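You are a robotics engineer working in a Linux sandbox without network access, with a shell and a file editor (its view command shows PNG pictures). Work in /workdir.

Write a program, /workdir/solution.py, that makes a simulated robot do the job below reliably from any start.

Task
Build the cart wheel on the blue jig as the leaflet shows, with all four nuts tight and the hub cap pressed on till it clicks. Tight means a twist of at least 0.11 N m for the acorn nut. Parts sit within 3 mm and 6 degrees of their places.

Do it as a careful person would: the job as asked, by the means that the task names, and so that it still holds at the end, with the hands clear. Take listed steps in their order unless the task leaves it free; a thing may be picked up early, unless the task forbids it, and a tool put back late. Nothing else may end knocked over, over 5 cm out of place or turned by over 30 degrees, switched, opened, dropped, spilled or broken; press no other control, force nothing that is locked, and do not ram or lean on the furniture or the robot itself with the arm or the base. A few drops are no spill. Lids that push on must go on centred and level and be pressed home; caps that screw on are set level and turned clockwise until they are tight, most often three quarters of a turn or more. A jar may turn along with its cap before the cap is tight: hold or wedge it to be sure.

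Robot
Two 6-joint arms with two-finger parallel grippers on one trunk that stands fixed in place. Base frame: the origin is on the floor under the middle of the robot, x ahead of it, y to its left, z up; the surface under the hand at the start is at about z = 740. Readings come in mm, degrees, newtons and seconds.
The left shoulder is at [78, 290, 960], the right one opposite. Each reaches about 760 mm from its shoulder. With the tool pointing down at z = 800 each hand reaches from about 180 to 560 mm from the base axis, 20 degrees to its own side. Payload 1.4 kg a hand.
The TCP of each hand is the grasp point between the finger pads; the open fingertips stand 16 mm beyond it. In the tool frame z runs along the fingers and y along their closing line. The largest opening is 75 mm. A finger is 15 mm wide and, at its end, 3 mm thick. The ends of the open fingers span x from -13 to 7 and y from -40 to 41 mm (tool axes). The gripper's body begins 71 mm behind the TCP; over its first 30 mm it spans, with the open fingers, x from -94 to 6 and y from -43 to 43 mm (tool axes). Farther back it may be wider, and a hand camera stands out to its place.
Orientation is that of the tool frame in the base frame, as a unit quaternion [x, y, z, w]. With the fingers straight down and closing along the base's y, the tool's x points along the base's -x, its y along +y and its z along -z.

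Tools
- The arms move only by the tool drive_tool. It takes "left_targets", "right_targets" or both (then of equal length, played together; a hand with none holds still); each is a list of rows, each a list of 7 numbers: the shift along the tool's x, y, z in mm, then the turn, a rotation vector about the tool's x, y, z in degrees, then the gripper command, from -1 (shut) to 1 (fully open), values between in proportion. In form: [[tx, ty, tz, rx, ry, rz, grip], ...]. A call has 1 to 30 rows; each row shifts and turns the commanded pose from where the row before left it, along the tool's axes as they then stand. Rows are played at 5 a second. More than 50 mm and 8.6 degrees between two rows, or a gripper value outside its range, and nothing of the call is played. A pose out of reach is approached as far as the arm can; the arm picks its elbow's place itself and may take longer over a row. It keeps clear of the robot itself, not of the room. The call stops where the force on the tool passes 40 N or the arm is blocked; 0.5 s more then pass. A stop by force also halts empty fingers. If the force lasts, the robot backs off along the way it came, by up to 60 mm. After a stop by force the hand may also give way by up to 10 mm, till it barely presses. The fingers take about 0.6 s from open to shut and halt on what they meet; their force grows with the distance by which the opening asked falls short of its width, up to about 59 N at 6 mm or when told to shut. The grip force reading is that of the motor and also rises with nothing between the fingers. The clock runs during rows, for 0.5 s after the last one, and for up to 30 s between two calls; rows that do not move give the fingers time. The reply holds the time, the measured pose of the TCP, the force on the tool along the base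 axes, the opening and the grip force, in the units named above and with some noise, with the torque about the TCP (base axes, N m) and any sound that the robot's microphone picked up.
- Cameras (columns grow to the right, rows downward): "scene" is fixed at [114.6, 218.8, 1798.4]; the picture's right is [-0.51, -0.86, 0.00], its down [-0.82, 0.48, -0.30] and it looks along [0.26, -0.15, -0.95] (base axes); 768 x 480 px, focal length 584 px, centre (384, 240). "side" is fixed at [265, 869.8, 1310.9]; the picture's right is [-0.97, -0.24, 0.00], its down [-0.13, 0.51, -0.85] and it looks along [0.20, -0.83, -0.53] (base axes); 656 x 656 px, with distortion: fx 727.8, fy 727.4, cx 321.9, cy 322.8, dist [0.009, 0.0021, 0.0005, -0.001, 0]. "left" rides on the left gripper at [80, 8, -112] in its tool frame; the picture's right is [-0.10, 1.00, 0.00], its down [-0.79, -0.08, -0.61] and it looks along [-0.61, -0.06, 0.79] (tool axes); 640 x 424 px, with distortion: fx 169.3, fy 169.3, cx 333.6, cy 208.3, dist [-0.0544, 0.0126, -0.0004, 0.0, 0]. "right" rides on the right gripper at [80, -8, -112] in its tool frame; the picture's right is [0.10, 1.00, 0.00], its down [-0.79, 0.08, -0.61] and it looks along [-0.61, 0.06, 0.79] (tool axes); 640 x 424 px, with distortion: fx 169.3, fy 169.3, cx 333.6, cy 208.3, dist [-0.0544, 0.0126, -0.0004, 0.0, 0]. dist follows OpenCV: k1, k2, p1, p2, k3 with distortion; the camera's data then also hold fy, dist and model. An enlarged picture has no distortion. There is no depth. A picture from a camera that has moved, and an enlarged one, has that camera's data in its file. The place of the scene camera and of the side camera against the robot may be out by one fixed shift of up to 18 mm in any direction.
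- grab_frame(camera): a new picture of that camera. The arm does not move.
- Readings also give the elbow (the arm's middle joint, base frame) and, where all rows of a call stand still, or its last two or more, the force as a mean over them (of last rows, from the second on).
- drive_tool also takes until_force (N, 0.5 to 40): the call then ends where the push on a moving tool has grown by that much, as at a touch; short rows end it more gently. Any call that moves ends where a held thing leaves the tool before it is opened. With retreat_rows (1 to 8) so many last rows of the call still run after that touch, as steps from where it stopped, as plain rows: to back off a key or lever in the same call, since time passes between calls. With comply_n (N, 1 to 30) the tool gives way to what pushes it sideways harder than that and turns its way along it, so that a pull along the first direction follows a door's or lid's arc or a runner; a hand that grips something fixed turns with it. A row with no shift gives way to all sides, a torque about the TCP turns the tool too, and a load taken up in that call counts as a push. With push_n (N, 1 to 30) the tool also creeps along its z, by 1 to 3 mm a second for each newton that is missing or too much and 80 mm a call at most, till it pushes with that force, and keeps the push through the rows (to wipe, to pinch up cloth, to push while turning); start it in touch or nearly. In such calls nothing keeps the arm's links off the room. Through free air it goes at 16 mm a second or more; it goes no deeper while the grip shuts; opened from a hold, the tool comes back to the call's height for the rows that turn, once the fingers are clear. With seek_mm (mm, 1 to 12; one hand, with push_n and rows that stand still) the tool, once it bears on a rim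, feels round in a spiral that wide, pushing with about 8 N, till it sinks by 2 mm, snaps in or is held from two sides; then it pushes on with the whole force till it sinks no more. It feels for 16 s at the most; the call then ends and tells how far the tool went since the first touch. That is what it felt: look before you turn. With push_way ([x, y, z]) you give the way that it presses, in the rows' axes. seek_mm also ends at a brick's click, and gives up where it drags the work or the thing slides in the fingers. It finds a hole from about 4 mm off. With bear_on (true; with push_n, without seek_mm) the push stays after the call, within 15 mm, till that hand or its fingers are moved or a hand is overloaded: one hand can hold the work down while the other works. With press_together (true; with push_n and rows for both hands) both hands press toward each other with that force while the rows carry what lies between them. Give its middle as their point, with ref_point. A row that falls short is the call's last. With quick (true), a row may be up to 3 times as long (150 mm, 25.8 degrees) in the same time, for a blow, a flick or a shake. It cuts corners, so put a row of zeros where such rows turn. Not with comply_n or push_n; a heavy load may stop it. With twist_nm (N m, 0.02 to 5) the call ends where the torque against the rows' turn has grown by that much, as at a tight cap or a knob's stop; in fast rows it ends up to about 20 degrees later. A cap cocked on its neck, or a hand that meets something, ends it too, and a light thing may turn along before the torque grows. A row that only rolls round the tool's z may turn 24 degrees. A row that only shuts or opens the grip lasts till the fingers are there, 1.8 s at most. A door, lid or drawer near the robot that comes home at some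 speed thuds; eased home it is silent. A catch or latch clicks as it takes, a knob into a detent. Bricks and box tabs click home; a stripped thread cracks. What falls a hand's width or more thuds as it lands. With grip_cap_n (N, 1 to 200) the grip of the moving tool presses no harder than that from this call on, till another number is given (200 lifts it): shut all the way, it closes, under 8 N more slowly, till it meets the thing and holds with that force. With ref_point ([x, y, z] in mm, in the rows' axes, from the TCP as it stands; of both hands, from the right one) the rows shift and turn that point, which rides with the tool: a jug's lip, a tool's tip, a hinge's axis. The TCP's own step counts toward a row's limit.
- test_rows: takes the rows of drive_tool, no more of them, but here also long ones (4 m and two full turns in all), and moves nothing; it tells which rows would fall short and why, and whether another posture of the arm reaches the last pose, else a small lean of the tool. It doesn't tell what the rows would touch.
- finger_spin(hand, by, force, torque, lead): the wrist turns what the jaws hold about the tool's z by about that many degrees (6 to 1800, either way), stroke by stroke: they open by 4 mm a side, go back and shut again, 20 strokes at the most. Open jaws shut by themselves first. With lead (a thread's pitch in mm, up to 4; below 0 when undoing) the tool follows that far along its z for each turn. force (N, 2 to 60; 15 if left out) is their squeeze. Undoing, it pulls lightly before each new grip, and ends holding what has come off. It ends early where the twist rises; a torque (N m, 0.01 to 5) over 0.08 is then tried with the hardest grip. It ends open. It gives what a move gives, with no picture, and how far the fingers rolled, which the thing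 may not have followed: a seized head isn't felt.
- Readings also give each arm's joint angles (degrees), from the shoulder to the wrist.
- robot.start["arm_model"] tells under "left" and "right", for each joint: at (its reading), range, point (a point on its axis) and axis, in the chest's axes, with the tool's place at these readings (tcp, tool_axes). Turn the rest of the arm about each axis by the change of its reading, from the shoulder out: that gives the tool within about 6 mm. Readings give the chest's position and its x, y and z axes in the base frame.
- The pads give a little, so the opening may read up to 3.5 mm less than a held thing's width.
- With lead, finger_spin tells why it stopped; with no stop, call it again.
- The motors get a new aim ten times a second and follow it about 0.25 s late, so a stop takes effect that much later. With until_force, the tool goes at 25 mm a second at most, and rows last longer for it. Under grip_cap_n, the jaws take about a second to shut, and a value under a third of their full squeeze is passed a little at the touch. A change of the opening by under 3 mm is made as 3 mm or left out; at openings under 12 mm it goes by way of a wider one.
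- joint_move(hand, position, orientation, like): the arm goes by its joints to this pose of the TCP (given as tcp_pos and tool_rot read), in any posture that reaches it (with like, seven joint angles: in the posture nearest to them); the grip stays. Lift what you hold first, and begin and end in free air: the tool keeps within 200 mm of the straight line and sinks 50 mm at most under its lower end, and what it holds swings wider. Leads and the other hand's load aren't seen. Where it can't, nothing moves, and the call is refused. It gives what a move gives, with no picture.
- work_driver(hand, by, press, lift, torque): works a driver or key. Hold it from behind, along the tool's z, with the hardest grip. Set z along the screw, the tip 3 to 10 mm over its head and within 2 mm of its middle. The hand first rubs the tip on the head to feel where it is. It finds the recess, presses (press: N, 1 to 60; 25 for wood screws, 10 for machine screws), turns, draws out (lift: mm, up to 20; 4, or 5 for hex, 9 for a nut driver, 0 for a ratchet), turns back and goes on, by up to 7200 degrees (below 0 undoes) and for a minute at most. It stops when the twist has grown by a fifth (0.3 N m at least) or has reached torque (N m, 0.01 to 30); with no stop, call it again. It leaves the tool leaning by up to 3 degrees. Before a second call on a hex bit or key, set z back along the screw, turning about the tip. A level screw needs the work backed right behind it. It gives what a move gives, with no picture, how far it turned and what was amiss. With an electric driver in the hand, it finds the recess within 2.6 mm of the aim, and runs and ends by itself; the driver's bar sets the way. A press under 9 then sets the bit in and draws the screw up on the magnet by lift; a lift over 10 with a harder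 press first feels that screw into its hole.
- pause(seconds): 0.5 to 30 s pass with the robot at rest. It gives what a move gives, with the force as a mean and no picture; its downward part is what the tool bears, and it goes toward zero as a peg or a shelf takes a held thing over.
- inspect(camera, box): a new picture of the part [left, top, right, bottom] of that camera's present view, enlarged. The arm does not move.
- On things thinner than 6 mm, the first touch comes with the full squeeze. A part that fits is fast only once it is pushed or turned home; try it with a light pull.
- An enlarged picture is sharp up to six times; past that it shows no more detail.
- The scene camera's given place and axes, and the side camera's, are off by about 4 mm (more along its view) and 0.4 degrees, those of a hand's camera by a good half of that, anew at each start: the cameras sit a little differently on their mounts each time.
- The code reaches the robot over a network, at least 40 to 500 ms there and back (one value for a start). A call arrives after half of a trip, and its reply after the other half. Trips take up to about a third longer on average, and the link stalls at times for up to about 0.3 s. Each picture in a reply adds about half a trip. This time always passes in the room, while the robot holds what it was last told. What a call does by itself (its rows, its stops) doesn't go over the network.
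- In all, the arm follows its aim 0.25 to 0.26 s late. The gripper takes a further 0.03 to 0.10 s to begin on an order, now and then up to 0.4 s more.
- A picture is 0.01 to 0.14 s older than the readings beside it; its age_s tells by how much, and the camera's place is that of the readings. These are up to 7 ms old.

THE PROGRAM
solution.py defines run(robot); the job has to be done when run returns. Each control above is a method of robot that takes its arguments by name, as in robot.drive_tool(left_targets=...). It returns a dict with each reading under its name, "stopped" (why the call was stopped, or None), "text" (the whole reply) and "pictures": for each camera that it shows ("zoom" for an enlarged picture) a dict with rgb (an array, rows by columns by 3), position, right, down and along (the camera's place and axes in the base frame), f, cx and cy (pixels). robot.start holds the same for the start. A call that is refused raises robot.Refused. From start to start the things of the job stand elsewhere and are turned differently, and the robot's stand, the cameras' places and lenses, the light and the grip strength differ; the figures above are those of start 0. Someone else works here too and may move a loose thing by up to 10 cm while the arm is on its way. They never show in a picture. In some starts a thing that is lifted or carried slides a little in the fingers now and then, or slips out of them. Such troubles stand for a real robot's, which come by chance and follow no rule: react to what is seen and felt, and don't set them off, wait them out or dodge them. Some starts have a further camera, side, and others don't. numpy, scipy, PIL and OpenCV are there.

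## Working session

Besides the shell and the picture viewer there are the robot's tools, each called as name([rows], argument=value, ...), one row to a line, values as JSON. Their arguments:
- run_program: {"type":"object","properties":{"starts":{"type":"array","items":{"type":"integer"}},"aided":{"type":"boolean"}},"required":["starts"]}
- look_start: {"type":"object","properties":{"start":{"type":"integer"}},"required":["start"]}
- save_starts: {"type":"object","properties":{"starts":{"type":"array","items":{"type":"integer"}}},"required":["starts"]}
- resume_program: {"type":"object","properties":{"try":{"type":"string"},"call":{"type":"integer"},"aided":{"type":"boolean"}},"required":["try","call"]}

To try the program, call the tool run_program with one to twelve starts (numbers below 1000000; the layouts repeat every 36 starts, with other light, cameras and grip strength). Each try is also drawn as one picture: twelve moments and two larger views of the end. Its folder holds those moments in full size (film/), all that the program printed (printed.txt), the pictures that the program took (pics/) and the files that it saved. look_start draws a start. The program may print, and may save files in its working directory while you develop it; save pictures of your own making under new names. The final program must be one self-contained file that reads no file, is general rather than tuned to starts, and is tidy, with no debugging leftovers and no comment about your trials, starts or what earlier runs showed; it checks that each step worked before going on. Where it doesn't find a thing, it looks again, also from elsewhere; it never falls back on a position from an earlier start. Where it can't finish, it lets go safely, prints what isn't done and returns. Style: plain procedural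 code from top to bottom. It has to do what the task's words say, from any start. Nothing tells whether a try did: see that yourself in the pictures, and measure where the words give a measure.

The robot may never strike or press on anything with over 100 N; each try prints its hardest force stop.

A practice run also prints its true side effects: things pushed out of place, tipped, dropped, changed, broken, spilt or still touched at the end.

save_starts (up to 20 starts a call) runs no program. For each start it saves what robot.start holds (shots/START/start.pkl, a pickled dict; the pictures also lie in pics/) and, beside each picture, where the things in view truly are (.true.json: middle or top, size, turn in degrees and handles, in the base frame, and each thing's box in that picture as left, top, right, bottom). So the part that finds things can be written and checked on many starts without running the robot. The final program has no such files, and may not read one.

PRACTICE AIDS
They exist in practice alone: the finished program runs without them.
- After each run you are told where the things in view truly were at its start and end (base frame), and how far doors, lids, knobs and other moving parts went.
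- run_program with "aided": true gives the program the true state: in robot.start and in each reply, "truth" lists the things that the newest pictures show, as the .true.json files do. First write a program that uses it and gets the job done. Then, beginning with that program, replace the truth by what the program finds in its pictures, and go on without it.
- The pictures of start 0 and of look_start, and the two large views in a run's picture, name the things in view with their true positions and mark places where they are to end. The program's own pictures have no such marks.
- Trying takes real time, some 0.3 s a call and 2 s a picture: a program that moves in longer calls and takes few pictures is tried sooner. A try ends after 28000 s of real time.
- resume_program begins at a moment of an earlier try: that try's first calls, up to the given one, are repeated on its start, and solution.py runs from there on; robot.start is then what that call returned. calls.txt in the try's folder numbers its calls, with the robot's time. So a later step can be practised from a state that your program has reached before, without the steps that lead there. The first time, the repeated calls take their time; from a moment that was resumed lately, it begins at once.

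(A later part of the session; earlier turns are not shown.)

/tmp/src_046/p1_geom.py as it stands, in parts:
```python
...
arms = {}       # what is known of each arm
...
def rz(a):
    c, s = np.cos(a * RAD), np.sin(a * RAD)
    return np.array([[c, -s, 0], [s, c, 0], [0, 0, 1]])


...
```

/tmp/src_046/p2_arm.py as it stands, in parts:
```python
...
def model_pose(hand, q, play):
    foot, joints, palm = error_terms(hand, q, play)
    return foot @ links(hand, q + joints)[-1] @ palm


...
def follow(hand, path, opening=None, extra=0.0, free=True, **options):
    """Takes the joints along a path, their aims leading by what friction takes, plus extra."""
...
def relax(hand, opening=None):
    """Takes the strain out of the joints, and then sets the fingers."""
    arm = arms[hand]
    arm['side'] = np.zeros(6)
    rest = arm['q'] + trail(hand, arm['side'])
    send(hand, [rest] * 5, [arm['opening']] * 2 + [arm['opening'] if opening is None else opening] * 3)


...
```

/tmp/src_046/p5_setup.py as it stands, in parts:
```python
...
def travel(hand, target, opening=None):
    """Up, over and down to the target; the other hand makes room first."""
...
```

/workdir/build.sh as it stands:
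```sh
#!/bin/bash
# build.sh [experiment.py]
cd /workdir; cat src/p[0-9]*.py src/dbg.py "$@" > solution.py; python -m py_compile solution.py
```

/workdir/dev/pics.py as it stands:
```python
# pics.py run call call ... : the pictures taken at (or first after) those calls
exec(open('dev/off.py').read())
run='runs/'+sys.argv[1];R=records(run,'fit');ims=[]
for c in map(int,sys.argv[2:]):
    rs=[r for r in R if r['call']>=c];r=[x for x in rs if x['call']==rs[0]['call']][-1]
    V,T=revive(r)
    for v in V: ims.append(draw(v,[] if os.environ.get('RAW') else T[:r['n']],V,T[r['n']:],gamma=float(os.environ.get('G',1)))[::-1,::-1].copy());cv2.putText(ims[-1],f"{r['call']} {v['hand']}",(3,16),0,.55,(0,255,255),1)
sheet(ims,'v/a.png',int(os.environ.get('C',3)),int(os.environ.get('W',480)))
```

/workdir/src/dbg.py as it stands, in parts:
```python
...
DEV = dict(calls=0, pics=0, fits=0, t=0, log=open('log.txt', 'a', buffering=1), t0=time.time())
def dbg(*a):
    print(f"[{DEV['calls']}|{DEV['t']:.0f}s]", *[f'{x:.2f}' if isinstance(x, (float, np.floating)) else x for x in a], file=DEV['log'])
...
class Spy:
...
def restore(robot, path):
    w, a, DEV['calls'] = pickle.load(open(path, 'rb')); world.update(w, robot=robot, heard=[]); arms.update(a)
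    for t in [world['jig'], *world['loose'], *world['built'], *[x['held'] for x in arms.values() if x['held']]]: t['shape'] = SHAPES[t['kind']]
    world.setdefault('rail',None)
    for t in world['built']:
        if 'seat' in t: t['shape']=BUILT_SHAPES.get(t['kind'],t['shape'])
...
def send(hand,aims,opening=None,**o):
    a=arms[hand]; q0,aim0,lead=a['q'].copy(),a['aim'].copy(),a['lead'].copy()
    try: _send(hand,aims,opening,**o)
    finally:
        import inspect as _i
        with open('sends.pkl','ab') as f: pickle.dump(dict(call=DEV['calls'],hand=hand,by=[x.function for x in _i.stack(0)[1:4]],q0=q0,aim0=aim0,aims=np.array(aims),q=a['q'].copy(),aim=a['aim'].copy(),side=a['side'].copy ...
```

```bash
cd /workdir; W=170 ./lg | cut -d' ' -f2-
```

```text
pre [1.4 0.01 0.45] [-3.2 -1.6 -0.4] dq [-0.08 -0.08 0.06 -0.07 0.01 0.] force [-4.7 -2.6 -1.9] mid [-0.1 -0.32 0.07]
pre [1.4 -0.02 0.48] [2.6 1.7 1.3] dq [0.05 -0.09 0.07 0.01 -0.01 -0.03] force [-2.7 -1.9 -0.6] mid [-0.06 -0.12 -0.05]
pre [1.4 0.41 0.01] [-1. -0.5 1.2] dq [0.01 -0. -0.06 0.02 0.02 -0.] force [-1.1 -0.2 -0.6] mid [-0.04 -0.07 -0.05]
pre [1.4 -0.34 0.14] [-4. -3. 0.4] dq [0.06 -0.01 -0.1 0.03 -0. 0.03] force [-2.9 -2. -0.9] mid [-0.19 0.16 -0.15]
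pre [1.4 -0.15 -0.18] [-3.6 -2.7 -0.4] dq [-0. -0.08 -0.03 0.11 0. -0.] force [-2.7 -3. -0.8] mid [-0.33 0.34 -0.19]
pre [1.4 -0.29 -0.43] [3.2 2.2 1.8] dq [0.1 -0.06 0.01 -0.12 -0.01 0.04] force [3.9 2.4 0.8] mid [-0.5 0.54 -0.25]
pre [1.4 0.57 0.27] [-4.3 -3.1 0.8] dq [0.08 -0.08 -0.06 0.07 0.02 0.03] force [0.2 -0.4 0.] mid [-0.5 0.03 -0.06]
pre [1.4 -0.45 0.23] [-0.8 -1.7 1.3] dq [0.03 -0.12 0.1 0.02 -0. 0.01] force [-3.8 -2.4 -1.8] mid [-0.45 0.07 -0.04]
pre [1.4 -0.58 -0.01] [-0.2 0.1 1.] dq [0.04 -0.08 0.03 0.03 0.01 0.01] force [-3.7 -3.2 -1.7] mid [-0.37 0.2 -0.11]
pre [1.4 -0.45 -0.28] [-2.9 -1.7 1.2] dq [0.07 -0.05 -0.02 0.03 0.04 0.02] force [-0.7 -0.7 0.1] mid [-0.29 0.28 -0.14]
pre [1.4 -0.41 0.45] [0.9 -0.1 1.] dq [0.08 -0.1 0.07 -0.02 0.01 0.03] force [-3.5 -1.1 -0.2] mid [-0.25 0.2 -0.13]
pre [1.4 -0.49 0.1] [-4.5 -3.1 0.3] dq [0.02 -0.07 -0.04 0.07 0.02 -0.01] force [-0.4 -0.3 -0.3] mid [-0.3 0.49 -0.28]
pre [1.4 0.39 -0.44] [0.6 0.2 1.8] dq [0.07 -0.08 0.01 0.02 0.01 -0.03] force [-3.8 -3.4 -0.6] mid [-0.37 0.42 -0.25]
pre [1.4 0.34 0.42] [1.6 -0.2 0.8] dq [0. -0.08 -0.35 0.06 -0.06 -0.] force [-2.3 -1.6 -0.5] mid [-0.39 0.08 -0.08]
pre [1.4 0.4 -0.44] [-5.5 -3.8 0.3] dq [0.04 -0.08 -0.02 0.04 0. 0.01] force [-4.2 -3.1 -1.5] mid [-0.4 0.22 -0.04]
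pre [1.4 -0.27 0.08] [3.2 2.2 1.7] dq [0.04 -0.09 0.05 0.03 -0.04 -0.04] force [-1.8 -1.3 -1.3] mid [-0.46 -0.13 0.22]
pre [1.4 0.02 -0.2] [-3. -2.9 -0.6] dq [-0.01 -0.1 0.01 0. -0.03 -0.] force [-4.9 -2.9 -1.5] mid [-0.82 0.03 0.06]
pre [1.4 0.05 -0.07] [2.7 1.3 1.1] dq [0.04 -0.14 0.19 -0.1 0.02 -0.04] force [0.3 -0.1 -0.3] mid [-0.62 -0.16 0.14]
pre [1.4 0.38 -0.03] [-0.7 -0.9 1.3] dq [0.09 -0.18 -0.13 0.26 0.01 -0.02] force [-4. -2.1 -0.6] mid [-0.53 0.11 0.06]
pre [1.4 0.44 -0.45] [3. 1.7 1.5] dq [0.04 -0.02 0.05 0.06 -0.02 0.03] force [5.9 3.6 1.] mid [-0.49 -0.3 0.23]
pre [1.4 -0.44 0.06] [-0.8 -0.9 -0.1] dq [0.13 -0.12 -1.5 0.5 0. -0.05] force [0.7 1.2 1.8] mid [-0.4 -0.06 0.09]
pre [1.4 -0.25 0.46] [-8.1 -4.5 -1.5] dq [0.08 0.05 -0.8 0.42 0.03 0.02] force [-3.9 -1.2 -0.1] mid [-0.32 -0.2 0.18]
pre [1.4 -0.25 0.28] [1.5 1.2 1.3] dq [-0. -0.12 0.12 -0.04 -0. -0.] force [-2.8 -0.8 -1.3] mid [-0.32 -0.01 0.06]
pre [1.4 -0.29 0.25] [-2. -1.8 1.1] dq [0.07 -0.23 -1.7 0.71 0.03 -0.02] force [-4.4 -2.8 -0.3] mid [-0.46 0.42 -0.15]
pre [1.4 -0.1 0.19] [0. -0.5 0.5] dq [0.02 -0.14 0.17 -0.1 -0.05 -0.04] force [-5.2 -3.3 -1.5] mid [-0.73 0.92 -0.37]
pre [1.4 0.49 0.25] [2.3 0.6 0.6] dq [0.06 -0.13 0.15 0.09 -0.01 0.03] force [3.4 2.1 -0.1] mid [-0.83 0.72 -0.3]
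pre [1.4 -0.14 0.] [2.3 1.9 2.3] dq [0.06 -0.14 0.3 -0.14 -0.04 0.03] force [-4.7 -2.9 -0.9] mid [-0.59 0.72 -0.34]
pre [1.4 0.39 -0.16] [-4.4 -3. -0.1] dq [0.04 -0.09 -0.08 0.12 -0.09 0.02] force [0.5 0. 0.] mid [-0.49 0.6 -0.25]
pre [1.4 0. -0.46] [-2.9 -2.2 0.3] dq [0.09 -0. -0.13 0.08 0.01 0.04] force [0.4 -0.4 -0.5] mid [-0.46 0.6 -0.22]
pre [1.4 -0.48 0.01] [-5.6 -4.3 -1.2] dq [0.13 0. -0.34 0.08 -0.02 -0.] force [-1.9 -0.5 -1.] mid [-0.44 0.1 0.04]
pre [1.4 0.16 0.32] [-4.6 -3.3 -1.5] dq [0.12 0.02 -0.32 0.39 0.04 0.] force [3.3 1.9 0.6] mid [-0.38 -0.05 0.11]
pre [1.4 -0.06 0.23] [3. 2.3 0.8] dq [0.1 -0.13 0.16 0.05 -0.02 -0.06] force [4.1 2.7 0.5] mid [-0.25 -0.72 0.44]
pre [1.4 -0.56 -0.46] [-1.8 -0.8 0.1] dq [0.08 -0.06 0.01 -0.03 0.04 0.02] force [-1.2 -1.9 -1.3] mid [-0.37 -0.15 0.06]
pre [1.4 -0.51 -0.36] [-3.8 -1.5 0.1] dq [0.1 -0.06 -0.07 0.1 0.06 -0.03] force [-2.7 -1.5 -0.8] mid [-0.39 -0.07 0.08]
pre [1.4 0.5 0.47] [-1.7 -1.5 0.] dq [0.16 -0.06 -0.04 0.04 0.1 -0.01] force [2.2 0.9 0.9] mid [-0.4 0.15 -0.04]
pre [1.4 -0.28 0.39] [-3.4 -1.7 0.2] dq [0.09 -0.07 -0.06 0.04 0.09 0.08] force [-2. -1.1 0.] mid [-0.4 -0.15 0.17]
pre [1.4 0.32 -0.39] [-2.1 -1.2 0.6] dq [0.06 -0.1 0. 0.07 -0. 0.03] force [-1.5 -1. -0.5] mid [-0.43 0.19 -0.05]
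pre [1.4 -0.08 -0.22] [-2.6 -1.6 0.8] dq [-0.01 -0.07 -0.03 0.05 -0.05 -0.] force [-1.7 -1. -0.6] mid [-0.41 0.19 -0.01]
pre [1.4 -0.1 -0.47] [-2.6 -2. 0.] dq [0.08 -0.09 0. -0. 0.04 0.03] force [-2. -1.5 -0.4] mid [-0.4 0.28 -0.]
pre [1.4 -0.07 -0.45] [-0.4 -0.8 1.3] dq [0.05 -0.05 -0.05 0.08 0.01 -0.04] force [-0.7 -1.1 -1.] mid [-0.41 0.39 -0.11]
pre [1.4 -0.35 0.1] [-2.2 -1.2 0.3] dq [0.08 -0.08 0. 0.02 0.01 -0.03] force [0.7 0.2 -0.2] mid [-0.4 0.19 -0.03]
pre [1.4 -0.32 0.46] [-0.8 0.3 0.6] dq [0.07 -0.04 0. 0.02 0.03 -0.04] force [0.1 0.5 0.] mid [-0.35 0.27 -0.11]
pre [1.4 -0.16 -0.37] [-0.3 -0.3 1.9] dq [0.04 -0.09 0.04 -0.01 -0.01 0.01] force [-1.6 -1.8 -0.2] mid [-0.31 0.12 -0.05]
pre [1.4 0.55 0.16] [1.1 0.1 2.] dq [0.07 -0.07 -0.06 0.07 0. 0.02] force [0.7 0.5 0.] mid [-0.32 0.25 -0.11]
pre [1.4 -0.3 -0.27] [1.8 -0.1 1.7] dq [0.08 -0.06 -0.01 0.07 0.08 0.08] force [-0.1 -0.5 -0.5] mid [-0.31 0.18 -0.09]
pre [1.4 -0.03 0.08] [-2.3 -0.8 0.8] dq [0.12 -0.1 -0.03 0.06 0.08 -0.03] force [0.8 1.1 0.8] mid [-0.31 -0.07 0.06]
pre [1.4 -0.32 -0.1] [-1.8 -0.4 1.2] dq [0.12 -0.08 -0.04 0.11 0.05 0.05] force [1.1 -0.2 0.5] mid [-0.28 -0.03 0.07]
pre [1.4 -0.35 -0.01] [-6. -3.6 -0.4] dq [0.06 -0.03 -0.05 0.04 0.07 0.03] force [-0.4 -0.5 0.2] mid [-0.18 -0.31 0.18]
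```

```bash
cd /workdir; cat > dev/e21.py <<'E'
def run(robot):
    restore(Spy(robot),'/workdir/runs/046_start0/state_0.pkl')
    h='right';a=arms[h];rng=np.random.default_rng(1)
    q=np.array([32.5,57,46,52,94.3,13.7])
    travel(h,model_pose(h,q,0))
    follow(h,[q+[0,-2,2,-2,0,0],q+[0,-1,1,-1,0,0],q,q]); relax(h)
    base=a['aim'].copy();q0=a['q'].copy()
    def go(tag,*ds):
        send(h,[base+np.r_[0,d,0,0] for d in ds]+[base+np.r_[0,ds[-1],0,0]]*3)
        r=DEV['reply'];f=np.array(r['right_mean force'])@rz(32.5)
        dbg(tag,np.array(ds[-1]),'F',f[[0,2]],'dq',(a['q']-q0)[1:4])
    for k in range(3): go('still',(0,0,0))
    v=np.array([-.5,1,-.5])
    for s in (.2,.4,.6,.4,.2,0,-.2,-.4,-.6,-.4,-.2,0): go('sing',v*s)
    for s in (.3,.6,.9,.6,.3,0,-.3,-.6,-.9,-.6,-.3,0): go('shoulder',(s,0,0))
    for s in (1,0,1,0,1,0,-1,0,-1,0): go('jump',(s,0,0))
    for s in (.2,.4,.2,0,-.2,-.4,-.2,0): go('elbow',(0,s,0))
    for s in (.2,.4,.2,0,-.2,-.4,-.2,0): go('wrist',(0,0,s))
E
./build.sh dev/e21.py
```

```text
(no output)
```

resume_program(try="046_start0", call=88)

```text
start 0: the program ran to its end; ended at 194 s after 56 calls; force stops 0; side effects: none; picture: runs/051_start0/film.png
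truly, at the start (base frame, mm): 
truly, at the end (base frame, mm):
```

```bash
cd /workdir; W=170 ./lg | cut -d' ' -f2-
```

```text
still [0 0 0] F [3.21 1.41] dq [0.01 0.01 0.]
still [0 0 0] F [3.31 1.14] dq [0.01 0.03 0.01]
still [0 0 0] F [3.2 1.3] dq [-0. 0.08 -0.04]
sing [-0.1 0.2 -0.1] F [4.61 1.37] dq [0.05 0.13 0.03]
sing [-0.2 0.4 -0.2] F [4.32 1.46] dq [0.06 0.13 0.05]
sing [-0.3 0.6 -0.3] F [4.46 0.97] dq [0.04 0.19 0.02]
sing [-0.2 0.4 -0.2] F [4.89 0.79] dq [0.05 1. -0.17]
sing [-0.1 0.2 -0.1] F [3.89 0.88] dq [0.03 1.06 -0.21]
sing [-0. 0. -0.] F [-0.07 0.11] dq [0.06 1.11 -0.24]
sing [0.1 -0.2 0.1] F [-0.38 -0.14] dq [0.06 1.11 -0.24]
sing [0.2 -0.4 0.2] F [-0.37 0.] dq [0.07 1.1 -0.25]
sing [0.3 -0.6 0.3] F [0.94 0.02] dq [0.07 1.08 -0.23]
sing [0.2 -0.4 0.2] F [0.81 0.22] dq [0.07 1.08 -0.23]
sing [0.1 -0.2 0.1] F [-5.05 -0.84] dq [0.02 1.21 -0.31]
sing [-0. 0. -0.] F [0.88 0.04] dq [0.07 1.04 -0.24]
shoulder [0.3 0. 0.] F [0.13 0.33] dq [0.08 1.05 -0.25]
shoulder [0.6 0. 0.] F [-3.53 -0.44] dq [0.04 1.19 -0.33]
shoulder [0.9 0. 0.] F [3.22 1.37] dq [0.16 1.37 -0.37]
shoulder [0.6 0. 0.] F [-3.9 -0.84] dq [0.09 1.55 -0.46]
shoulder [0.3 0. 0.] F [-4.81 -1.04] dq [0.05 1.09 -0.31]
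shoulder [0 0 0] F [2.01 0.21] dq [0.07 1.01 -0.28]
shoulder [-0.3 0. 0.] F [2.03 -0.08] dq [0.03 1.06 -0.3]
shoulder [-0.6 0. 0.] F [-1.2 -0.74] dq [-0. 1.1 -0.3]
shoulder [-0.9 0. 0.] F [4.86 0.39] dq [0.04 0.97 -0.29]
shoulder [-0.6 0. 0.] F [3.51 0.2] dq [0.02 1.01 -0.28]
shoulder [-0.3 0. 0.] F [5.97 1.07] dq [0.05 1.15 -0.42]
shoulder [0 0 0] F [-4.75 -1.21] dq [0.02 0.76 -0.35]
jump [1 0 0] F [-0.56 1.06] dq [0.09 0.73 -0.37]
jump [0 0 0] F [3.33 1.05] dq [0.09 0.85 -0.27]
jump [1 0 0] F [0.49 0.99] dq [0.11 1.05 -0.37]
jump [0 0 0] F [-7.27 -1.28] dq [-0.02 0.67 -0.21]
jump [1 0 0] F [-3.08 0.2] dq [0.09 0.59 -0.15]
jump [0 0 0] F [0.98 0.31] dq [0.07 0.48 -0.09]
jump [-1 0 0] F [0.23 -0.46] dq [-0.03 0.56 -0.14]
jump [0 0 0] F [2.28 0.56] dq [0.06 0.47 -0.1]
jump [-1 0 0] F [0.36 -0.45] dq [-0.03 0.57 -0.12]
jump [0 0 0] F [4.77 1.3] dq [0.09 0.56 -0.06]
elbow [0. 0.2 0.] F [5.3 1.01] dq [0.14 1.36 -0.41]
elbow [0. 0.4 0.] F [-0.59 -0.37] dq [0.09 1.52 -0.49]
elbow [0. 0.2 0.] F [-4.34 -1.36] dq [0.07 1.55 -0.5]
elbow [0 0 0] F [1.73 0.15] dq [0.1 1.44 -0.48]
elbow [0. -0.2 0.] F [-4.72 -1.28] dq [0.05 1.54 -0.51]
elbow [0. -0.4 0.] F [-4.08 -1.36] dq [0. 1.07 -0.48]
elbow [0. -0.2 0.] F [4.26 0.6] dq [0.06 1.07 -0.42]
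elbow [0 0 0] F [-1.58 -0.81] dq [0.03 1.17 -0.46]
wrist [0. 0. 0.2] F [5.34 0.63] dq [0.11 1.06 -0.36]
wrist [0. 0. 0.4] F [5.47 1.3] dq [0.06 1.17 -0.4]
wrist [0. 0. 0.2] F [6.11 0.99] dq [0.07 1.14 -0.35]
wrist [0 0 0] F [2.06 0.41] dq [0.02 1.28 -0.43]
wrist [0. 0. -0.2] F [4.05 0.5] dq [0.07 1.67 -0.68]
wrist [0. 0. -0.4] F [3.04 0.25] dq [0.07 1.68 -0.67]
wrist [0. 0. -0.2] F [2.77 0.07] dq [0.04 1.72 -0.7]
wrist [0 0 0] F [3.44 0.42] dq [0.06 1.69 -0.67]
```

```bash
cd /workdir; W=200 ./lg 046_start8 | awk '/STEP 8/{p=1} /STEP 9/{p=0} p' | head -40; grep -n ">>" runs/046_start*/log.txt | grep -v "heard: click\|heard: snap" | cut -c6-260
```

```text
[448|588s] STEP 8 ('tyre', (0, 0))
[448|588s] grasp tyre ((-1.6684562610189138), 'left', (10), 12, 1)
[450|595s] find_again failed 0.11
[453|598s] identify [511.85 286.51 780.] [('tyre', 0.96, 192)]
[453|598s] grasp tyre ((-1.664291881312131), 'left', (10), 12, 1)
[455|603s] find_again tyre 0.97 192 [-1.59 0.2 -1.22 0.5 0.2 0.]
[455|603s] grasp tyre ((-1.6651812745374355), 'left', (10), 12, 1)
[457|605s] find_again tyre 0.96 183 [0.55 0.14 0.45 0.52 0.22 -0.]
[461|609s] find_again tyre 0.97 162 [1.18 -0.01 -0.05 0.51 0.1 -0.]
[463|612s] at grasp [0.05 -0.24 -0.84]
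[464|614s] closed 40.80 [-0.34 0.03 -0.88] [1. 0. 0.1]
[466|616s] in hand 39.50 0.37 161 [-0. 0. 0. 0. -0. 0.] [-0.1 -0.1 -6.7]
[466|616s] PUT BACK the tyre hangs askew in the fingers
[473|627s] identify [527.89 293. 780.] [('tyre', 0.97, 112)]
[473|627s] grasp tyre ((-1.6631796936374423), 'left', (10), 12, 1)
[475|631s] find_again tyre 0.96 187 [-1.6 -0.5 -0.76 0.45 0.1 0.]
[475|631s] grasp tyre ((-1.6627098375901799), 'left', (10), 12, 1)
[477|633s] find_again tyre 0.96 185 [-0.31 -0.4 -0.26 0.41 0.23 -0.]
[479|635s] find_again tyre 0.97 162 [-0.25 0.17 0.06 0.46 0.35 0.]
[480|636s] at grasp [0.24 0.06 -0.03]
[481|638s] closed 40.80 [0.12 0.33 0.02] [0.8 0.1 0.]
[483|640s] in hand 40.60 0.95 159 [6.62 2.66 -2.07 2.11 -3.58 0.34] [-1.1 0.3 -6.4]
[486|645s] sight 335 [('jig', 0.9, 199), ('tyr', 0.97, 288)] [0.13 -0.09 -0.04 -0.1 -0.09 -0.] [-0.34 0.96 0.25] [0.63 0.11 -0.1]
[489|648s] sight 337 [('jig', 0.93, 175), ('tyr', 0.97, 311)] [-0.08 0.19 0.13 0.1 0.06 0.] [0.33 0.53 1.08] [-0.03 0.09 -0.03]
[490|650s] line 1 6.44 [-0.27 0.58 0.44 -0.34 0.23 -0.]
[492|650s] sight 339 [('jig', 0.91, 177), ('tyr', 0.98, 312)] [0. 0.06 0.09 0.02 -0.02 0.] [0.57 0.24 0.59] [0.24 0.12 0.04]
[492|650s] line 0 5.94 [-0.59 0.65 0. -0.38 0.22 -0.]
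[495|653s] sight 341 [('jig', 0.88, 159), ('tyr', 0.96, 255)] [-0.02 0.03 -0.06 -0.06 0.09 0.] [-0.32 -0.33 -0.42] [-0.27 -0.01 -0.07]
[495|653s] enter [-0.72 0.48 27.19 -0.24 1.1 1.21] [-3.8 1.3 -2.3]
[498|657s] sight 343 [('jig', 0.86, 152), ('tyr', 0.96, 237)] [0.16 -0.07 0.4 -0.36 -0.13 0.] [-0.2 -0.51 -0.19] [-0.1 0.24 -0.45]
[498|657s] enter [-0.42 1.03 19.29 -0.09 1.34 1.28] [-2. 2. -2.4]
[501|660s] sight 345 [('jig', 0.79, 138), ('tyr', 0.93, 236)] [0.18 -0.25 0.27 -0.2 -0.14 0.] [-0.51 0.03 -0.43] [-0.23 -0.36 -0.15]
[501|660s] lead 1 [-0.36 0.96 10.42 -0.4 0.86 1.24] [-2.2 2. -2.6]
[505|665s] sight 347 [('jig', 0.81, 138), ('tyr', 0.95, 243)] [0.36 0.14 -10.77 0.2 -0.7 0.] [0.61 -0.8 -0.66] [0.31 0.28 -0.2]
[505|665s] RESTS tyre [-0.18 1.05 -0.35 -0.14 0.18 1.24] 0.95
[505|665s] CHECKPOINT 9 real 804 cpu 60
046_start16/log.txt:400:[617|726s]    >> stopped in row 22 (left hand): the arm was blocked (hand on something outside); the commanded pose is now the measured one
046_start16/log.txt:401:[618|728s]    >> stopped in row 6 (left hand): the arm was blocked (hand on something outside); the commanded pose is now the measured one
046_start16/log.txt:402:[619|729s]    >> left hand out of reach, approached as far as the arm can: row 1 (row 1: joint 4 at its end (1 is at the shoulder); short by 16.0 mm and 2.0 degrees)
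046_start16/log.txt:403:[621|732s]    >> heard: thud
046_start4/log.txt:322:[526|669s]    >> stopped in row 3 (left hand): the force on the tool passed its limit at 40 N (the readings are from after the stop); the commanded pose is now the measured one
```

```bash
cd /workdir; cat dev/stats.py; python dev/stats.py 046
```

```text
# stats.py PREFIX : per kind statistics of a batch of runs
import re,glob,sys,collections,numpy as np
np.set_printoptions(precision=1,suppress=True,linewidth=200)
D=collections.defaultdict(lambda:collections.defaultdict(list))
num=lambda s:[float(x) for x in re.findall(r'-?\d+\.?\d*',s)]
for f in sorted(glob.glob(f'runs/{sys.argv[1]}*/log.txt')):
    s=f.split('start')[1].split('/')[0]
    if s in sys.argv[2:]: continue
    kind=None;n=collections.Counter()
    for l in open(f,errors='ignore'):
        m=re.match(r'\[(\d+)\|(\d+)s\] *(.*)',l)
        if not m: continue
        c,t,x=int(m[1]),int(m[2]),m[3]
        if x.startswith('STEP'): kind=x.split("'")[1];t0=t;n=collections.Counter();step=x.split()[1];push=0
        if not kind: continue
        d=D[kind];tag=f'{s}:{c}'
        if x.startswith('enter'): n['enter']+=1
        if x.startswith('lead'): push=num(x)[0]
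        if x.startswith('find_again failed'): d['lost'].append(tag)
        elif x.startswith('find_again'): d['find'].append(num(x)[0])
        if x.startswith('in hand'): v=num(x);d['hand'].append(v[1]);d['odd']+=[f'{tag} hand {v[1]} {np.array(v[3:9])}']*int(v[1]<.5 or np.linalg.norm(v[3:6])>3 or np.linalg.norm(v[6:8])>4)
        if x.startswith('RESTS'): v=num(x);d['rest'].append(v[-1]);d['z'].append(v[2]);d['odd']+=[f'{tag} rest {v[-1]} {np.array(v[:6])}']*int(kind in('bolt','lower bearing','spacer','red rim half','washer') and (v[-1]<.5 or abs(v[2])>1 or np.hypot(*v[:2])>2))
        if x.startswith('PRESSED'): n['press']+=1
        if x.startswith('CHECKPOINT') and 'trouble' not in x: d['time'].append(t-t0);d['enter'].append(n['enter']);d['press'].append(n['press']);d['push'].append(push)
for k,d in D.items():
    print('==',k,len(d['time']),*[f"{a} {min(d[a]):.2f}/{np.median(d[a]):.2f}/{max(d[a]):.2f}" for a in('find','hand','rest','z') if d[a]],*[f"{a} {np.median(d[a]):.0f}/{max(d[a]):.0f}" for a in('time','enter','push','press') if d[a]],'lost',d['lost'])
    for o in d['odd']: print('     ',re.sub(' +',' ',o))
== bolt 48 find 0.61/0.88/0.97 hand 0.67/0.93/1.00 rest 0.08/0.81/0.93 z -1.29/0.02/0.09 time 50/119 enter 2/7 push 0/10 press 0/0 lost ['18:184', '2:133', '3:190', '6:133']
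      0:133 rest 0.08 [ 0.3 -0. -0.1 -0.2 0.8 0.2]
      18:222 rest 0.6 [ 0.6 -0.5 -1.3 0.4 -0.1 0. ]
== lower bearing 12 find 0.58/0.92/0.97 hand 0.87/0.93/0.95 rest 0.80/0.85/0.89 z 0.31/0.36/0.46 time 74/103 enter 2/3 push 13/16 press 0/0 lost []
== spacer 12 find 0.77/0.91/0.97 hand 0.60/0.81/0.94 rest 0.73/0.81/0.87 z -0.25/-0.15/0.02 time 55/69 enter 2/2 push 1/1 press 0/0 lost []
      14:349 hand 0.6 [-0.8 -0. -0.7 -0.9 4.3 0. ]
== red rim half 11 find 0.87/0.94/0.98 hand 0.77/0.92/0.95 rest 0.90/0.93/0.97 z 0.07/0.15/5.03 time 51/64 enter 2/2 push 1/1 press 0/0 lost ['0:480', '0:485', '0:490', '0:495', '0:500']
      0:420 rest 0.97 [ 0.7 -0.6 5. -3.2 -2.3 1.9]
      0:457 rest 0.9 [ 0.6 -0.6 4.9 -3.1 -2.2 0.7]
== upper bearing 11 find 0.90/0.95/0.97 hand 0.66/0.89/0.94 rest 0.88/0.92/0.95 z 4.87/5.94/6.99 time 84/96 enter 2/2 push 13/16 press 1/1 lost []
== tyre 11 find 0.91/0.97/0.99 hand 0.37/0.96/0.99 rest 0.90/0.95/0.97 z -0.55/-0.28/0.07 time 48/77 enter 2/2 push 1/1 press 0/0 lost ['8:450']
      10:499 hand 0.97 [ 4.1 2.2 -0.9 0.9 0.2 -0. ]
      11:470 hand 0.98 [ 7.5 3.4 -3.5 3.1 -4.8 0.3]
      14:482 hand 0.99 [4.9 2.1 1.1 0. 0.3 0. ]
      16:466 hand 0.99 [ 2.9 1.9 -2.1 0.7 0.6 -0. ]
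      18:429 hand 0.99 [ 4. 1.8 0.4 0.9 -0.2 -0. ]
      2:470 hand 0.96 [ 4.4 0.7 2.9 -0.9 0.1 -0. ]
      3:534 hand 0.98 [ 5.7 3.2 0.8 0.8 -0.2 0.4]
      6:511 hand 0.96 [-1.5 1.8 -3. 1.7 0.3 -0. ]
      7:420 hand 0.95 [ 5. 1.1 2.8 -1.1 -0.6 0. ]
      8:466 hand 0.37 [-0. 0. 0. 0. -0. 0.]
      8:483 hand 0.95 [ 6.6 2.7 -2.1 2.1 -3.6 0.3]
== white rim half 11 find 0.91/0.93/0.95 hand 0.92/0.95/0.97 rest 0.92/0.95/0.97 z -0.34/-0.23/-0.07 time 56/67 enter 2/2 push 1/1 press 0/0 lost []
      10:546 hand 0.92 [ 1. -1.9 -5. -1.1 3.4 -3. ]
      11:506 hand 0.94 [-0.7 4.2 -3.7 0.1 2.4 3.5]
      14:522 hand 0.97 [-0.2 3. -4.4 -1.5 2.7 2.8]
      16:497 hand 0.94 [ 3.9 -3.6 -4.4 -1.1 2.2 -5.7]
      18:466 hand 0.95 [ 2.3 -2.2 -4.7 0. 3.7 -6.6]
      2:521 hand 0.92 [ 2.3 -3.2 -5.9 -2.6 2.7 -2.9]
      3:570 hand 0.95 [ 5.1 -4.2 -1.9 0.6 1.6 -5.4]
      4:550 hand 0.96 [-0.9 3. -9.7 -0.1 6.5 1.2]
      6:556 hand 0.95 [ 1.5 -2.5 -2. -0.3 1.2 -2. ]
      7:458 hand 0.95 [-0.4 2.8 -5.6 -1.2 3.5 3.2]
      8:523 hand 0.96 [ 1.5 -2.2 -4.7 -1.4 2.6 -0.8]
== washer 43 find 0.57/0.89/0.96 hand 0.67/0.91/0.96 rest 0.66/0.89/1.00 z -0.78/-0.12/0.35 time 51/224 enter 1/13 push 1/31 press 0/0 lost ['16:829', '16:834', '16:839', '16:844', '16:849', '16:854', '16:859', '16:864']
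      16:702 hand 0.69 [-0.4 0.5 -1.4 5.8 5.4 0.2]
== nut 40 find 0.47/0.78/0.92 hand 0.50/0.77/0.87 rest 0.71/0.78/0.86 z 6.14/6.71/7.04 time 334/469 enter 1/4 push 0/0 press 0/0 lost ['4:734']
      14:946 hand 0.62 [-2.9 -1.2 0.5 -0. 0.2 -4.8]
      8:720 hand 0.51 [-2.6 2. 0.6 0.1 0.1 -0.6]
== seal 10 find 0.80/0.95/1.00 hand 0.70/0.77/0.82 rest 0.87/0.92/0.97 z 0.07/0.23/0.53 time 56/81 enter 1/2 push 4/13 press 0/0 lost ['7:1384']
== cap 10 find 0.75/0.97/1.00 hand 0.60/0.94/1.00 rest 0.84/0.94/0.98 z 1.25/1.34/1.47 time 72/81 enter 2/2 push 1/1 press 1/1 lost []
```

```bash
cd /workdir; W=200 ./lg 046_start4 | awk '/STEP 8/{p=1} /STEP 9/{p=0} p' | head -40; W=200 ./lg 046_start18 | awk '/STEP 2/{p=1} /STEP 3/{p=0} p' | head -60; C=2 W=600 python dev/pics.py 046_start8 466 483
```

```text
[472|614s] STEP 8 ('tyre', (0, 0))
[472|614s] grasp tyre ((-1.4769642666214324), 'left', (5), 12, 1)
[474|621s] find_again tyre 0.98 188 [-1.92 -1.44 -3.44 0.53 0.56 -0.]
[474|621s] grasp tyre ((-1.4766546668216833), 'left', (5), 12, 1)
[476|623s] find_again tyre 0.95 184 [1.19 -0.48 1.81 0.59 0.35 -0.]
[478|625s] find_again tyre 0.98 162 [-0.17 -0.39 -0.83 0.6 0.47 0.]
[481|628s] at grasp [-0.26 0.58 -0.74]
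[482|630s] closed 40.50 [0.03 0.68 -0.64] [2.9 0.2 -0.6]
[484|632s] in hand 40.50 0.95 155 [0.42 1.88 -0.4 0.68 0.25 0.] [0.1 -1. -7.5]
[487|637s] sight 330 [('jig', 0.87, 182), ('red', 0.83, 106), ('tyr', 0.96, 301)] [0.75 -0.07 -0.45 0.05 -0.54 0.] [1.64 0.9 2.21] [0.73 0.17 -0.09]
[490|640s] sight 332 [('jig', 0.89, 163), ('tyr', 0.96, 318)] [0.09 0.21 0.13 0.33 -0.35 -0.] [-1.08 0.4 -1.34] [0.69 0.26 0.16]
[493|644s] line 3 5.99 [0.63 0.88 0. 0.28 -0.3 -0.]
[495|644s] sight 334 [('jig', 0.81, 158), ('tyr', 0.98, 322)] [0.63 0.05 -0.21 0.06 -0.4 0.] [0.09 -0.72 0.3] [0.27 -0.16 -0.05]
[496|645s] line 1 6.42 [0.73 -0.18 0.42 -0.07 -0.82 -0.]
[498|645s] sight 337 [('jig', 0.82, 160), ('tyr', 0.75, 319)] [3.37 -0.31 -0.54 -0.16 -2.28 -0.] [-0.43 -0.23 -0.91] [0.15 0.01 0.08]
[500|648s] line 2 6.99 [0.21 -0.32 0.99 -0.34 -1.27 -0.]
[502|648s] sight 339 [('jig', 0.8, 160), ('tyr', 0.93, 317)] [2.38 0.08 -0.28 0.34 -2.05 -0.] [0.27 0.82 0.43] [-0.12 0.09 -0.02]
[502|648s] line 0 6.00 [3.17 -0.28 0. -0.53 -3.37 -0.02]
[505|651s] sight 341 [('jig', 0.8, 154), ('tyr', 0.92, 321)] [0.42 0.15 0.33 -0.14 -0.39 0.] [-0.17 0.08 -0.8] [0.12 0.15 -0.04]
[505|651s] enter [5.47 -1. 34.25 -0.88 -3.68 3.51] [-2.7 1. -1.2]
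[508|653s] sight 345 [('jig', 0.84, 134), ('tyr', 0.61, 318)] [0.4 -0.26 0.54 -0.76 0.12 -0.] [13.64 0.41 8.87] [-0.46 -0.26 -0.18]
[511|658s] line 3 -5.35 [-1.17 2.15 -7.35 -0.1 -0.21 0.]
[513|658s] sight 348 [('jig', 0.82, 171), ('tyr', 0.97, 314)] [-0.06 -0.23 0.02 -0. -0.09 0.] [-11. -1.27 -8.03] [0.08 0.16 -0.28]
[516|662s] line 3 -3.26 [-1.53 1.23 -5.26 -0.1 1.36 -0.01]
[518|662s] sight 350 [('jig', 0.9, 150), ('tyr', 0.91, 257)] [-0.29 0.22 0.58 -0.32 0.43 0.] [-2.09 -0.66 -0.39] [-0.15 0.16 -0.13]
[520|664s] line 2 -1.68 [0.79 0.12 -3.68 -0.09 1.16 -0.]
[522|664s] sight 352 [('jig', 0.78, 150), ('tyr', 0.96, 260)] [0.05 -0.01 -0.03 -0.08 -0.03 -0.] [1.21 0.31 0.12] [-0.32 0.05 -0.62]
[522|664s] line 0 -2.08 [-0.24 0.68 -4.08 -0.06 1.3 -0.]
[525|667s] sight 354 [('jig', 0.83, 150), ('tyr', 0.94, 243)] [0.16 -0.19 -0.03 -0.17 -0.12 -0.] [-0.45 -0.35 -0.24] [0. 0.24 -0.45]
[525|667s] enter [-1.21 0.75 22.95 -0. 1.61 5.57] [-4.9 3.1 -3.8]
[526|669s] >> stopped in row 3 (left hand): the force on the tool passed its limit at 40 N (the readings are from after the stop); the commanded pose is now the measured one
[528|669s] sight 356 [('jig', 0.77, 129), ('tyr', 0.93, 243)] [0.21 -0.09 0.49 -0.24 -0.31 0.] [0.56 -0.27 0.11] [-0.18 -0.42 0.07]
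[528|669s] lead 1 [-1.59 0.29 9.18 -0.39 1.67 5.55] [4.8 -1.8 2.7]
[532|674s] sight 358 [('jig', 0.75, 130), ('tyr', 0.93, 256)] [1.07 -0.6 -9.51 0.63 -1.06 0.01] [0.75 -0.39 -2.92] [0.22 -0.25 0.13]
[532|674s] RESTS tyre [-1.03 -0.69 -0.35 -0.18 0.46 5.56] 0.93
[532|674s] CHECKPOINT 9 real 869 cpu 63
[152|195s] STEP 2 ('bolt', (-28.28, -28.28))
[152|195s] grasp bolt ((-2.006878007240899), 'right', (55), 18, 0)
[154|201s] find_again bolt 0.62 84 [-2.1 0.47 3.65 -0.04 0.14 -1.29]
[154|201s] grasp bolt ((-1.9101875138580624), 'right', (50), 18, 0)
[156|204s] find_again bolt 0.62 96 [0.44 1.79 -0.11 0.08 0.14 -1.18]
[158|206s] find_again bolt 0.88 103 [0.44 2.69 -2.66 0.42 0.03 0.87]
[159|207s] at grasp [-0.41 0.51 -0.61]
[160|209s] closed 5.90 [-0.76 0.53 -0.57] [-1. -2.3 2.8]
[162|211s] in hand 5.90 0.83 62 [0.25 0.39 -0.55 0.23 -0.06 -0.49] [0.9 0.8 -2.2]
[165|215s] sight 168 [('jig', 0.93, 491), ('bol', 0.92, 73)] [0.2 0.58 -0.76 -0.66 0.28 -0.19] [-0.22 0.22 -0.38] [-0.26 -0.35 -0.11]
[168|219s] sight 170 [('jig', 0.91, 533), ('bol', 0.91, 74)] [0.03 -0.03 0.12 0.23 -0.09 -0.01] [-0.02 0.03 -0.07] [0.16 -0.09 0.46]
[169|220s] line 1 7.44 [0.06 -0.57 1.44 0.52 -0.62 -0.81]
[171|220s] sight 172 [('jig', 0.92, 543), ('bol', 0.84, 73)] [-0. 0.02 -0.06 -0.04 0.02 -0.05] [0.06 0. 0.08] [0.4 -0.07 0.24]
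[171|220s] line 0 7.01 [-0.06 -0.7 1.01 0.46 -0.53 -0.77]
[174|223s] sight 175 [('jig', 0.93, 496), ('bol', 0.66, 49)] [-0.01 0. -0.01 -0.2 0.09 -0.08] [0.01 0.02 -0.16] [-0.34 0.13 -0.57]
[174|223s] enter [-0.39 -0.57 3.08 -0.14 0.46 -0.81] [-3.3 -1.3 0.7]
[177|227s] sight 178 [('jig', 0.93, 495), ('bol', 0.72, 32)] [0.02 0.02 0.14 0.3 -0.13 0.79] [0.17 -0.27 0.22] [-0.51 -0.08 -0.31]
[177|227s] enter [-0.17 -0.3 0. 0.07 0.3 -0.02] [-5.3 -4.4 3.]
[181|232s] sight 180 [('jig', 0.9, 514), ('bol', 0.86, 87)] [-0.04 0.12 0.06 0.33 -0.16 -0.38] [-0.04 0.06 -0.01] [0.19 0.07 0.53]
[181|232s] RESTS bolt [-0.14 -0.17 0.06 0.27 -0.01 -0.41] 0.86
[181|232s] CHECKPOINT 3 real 309 cpu 28
```

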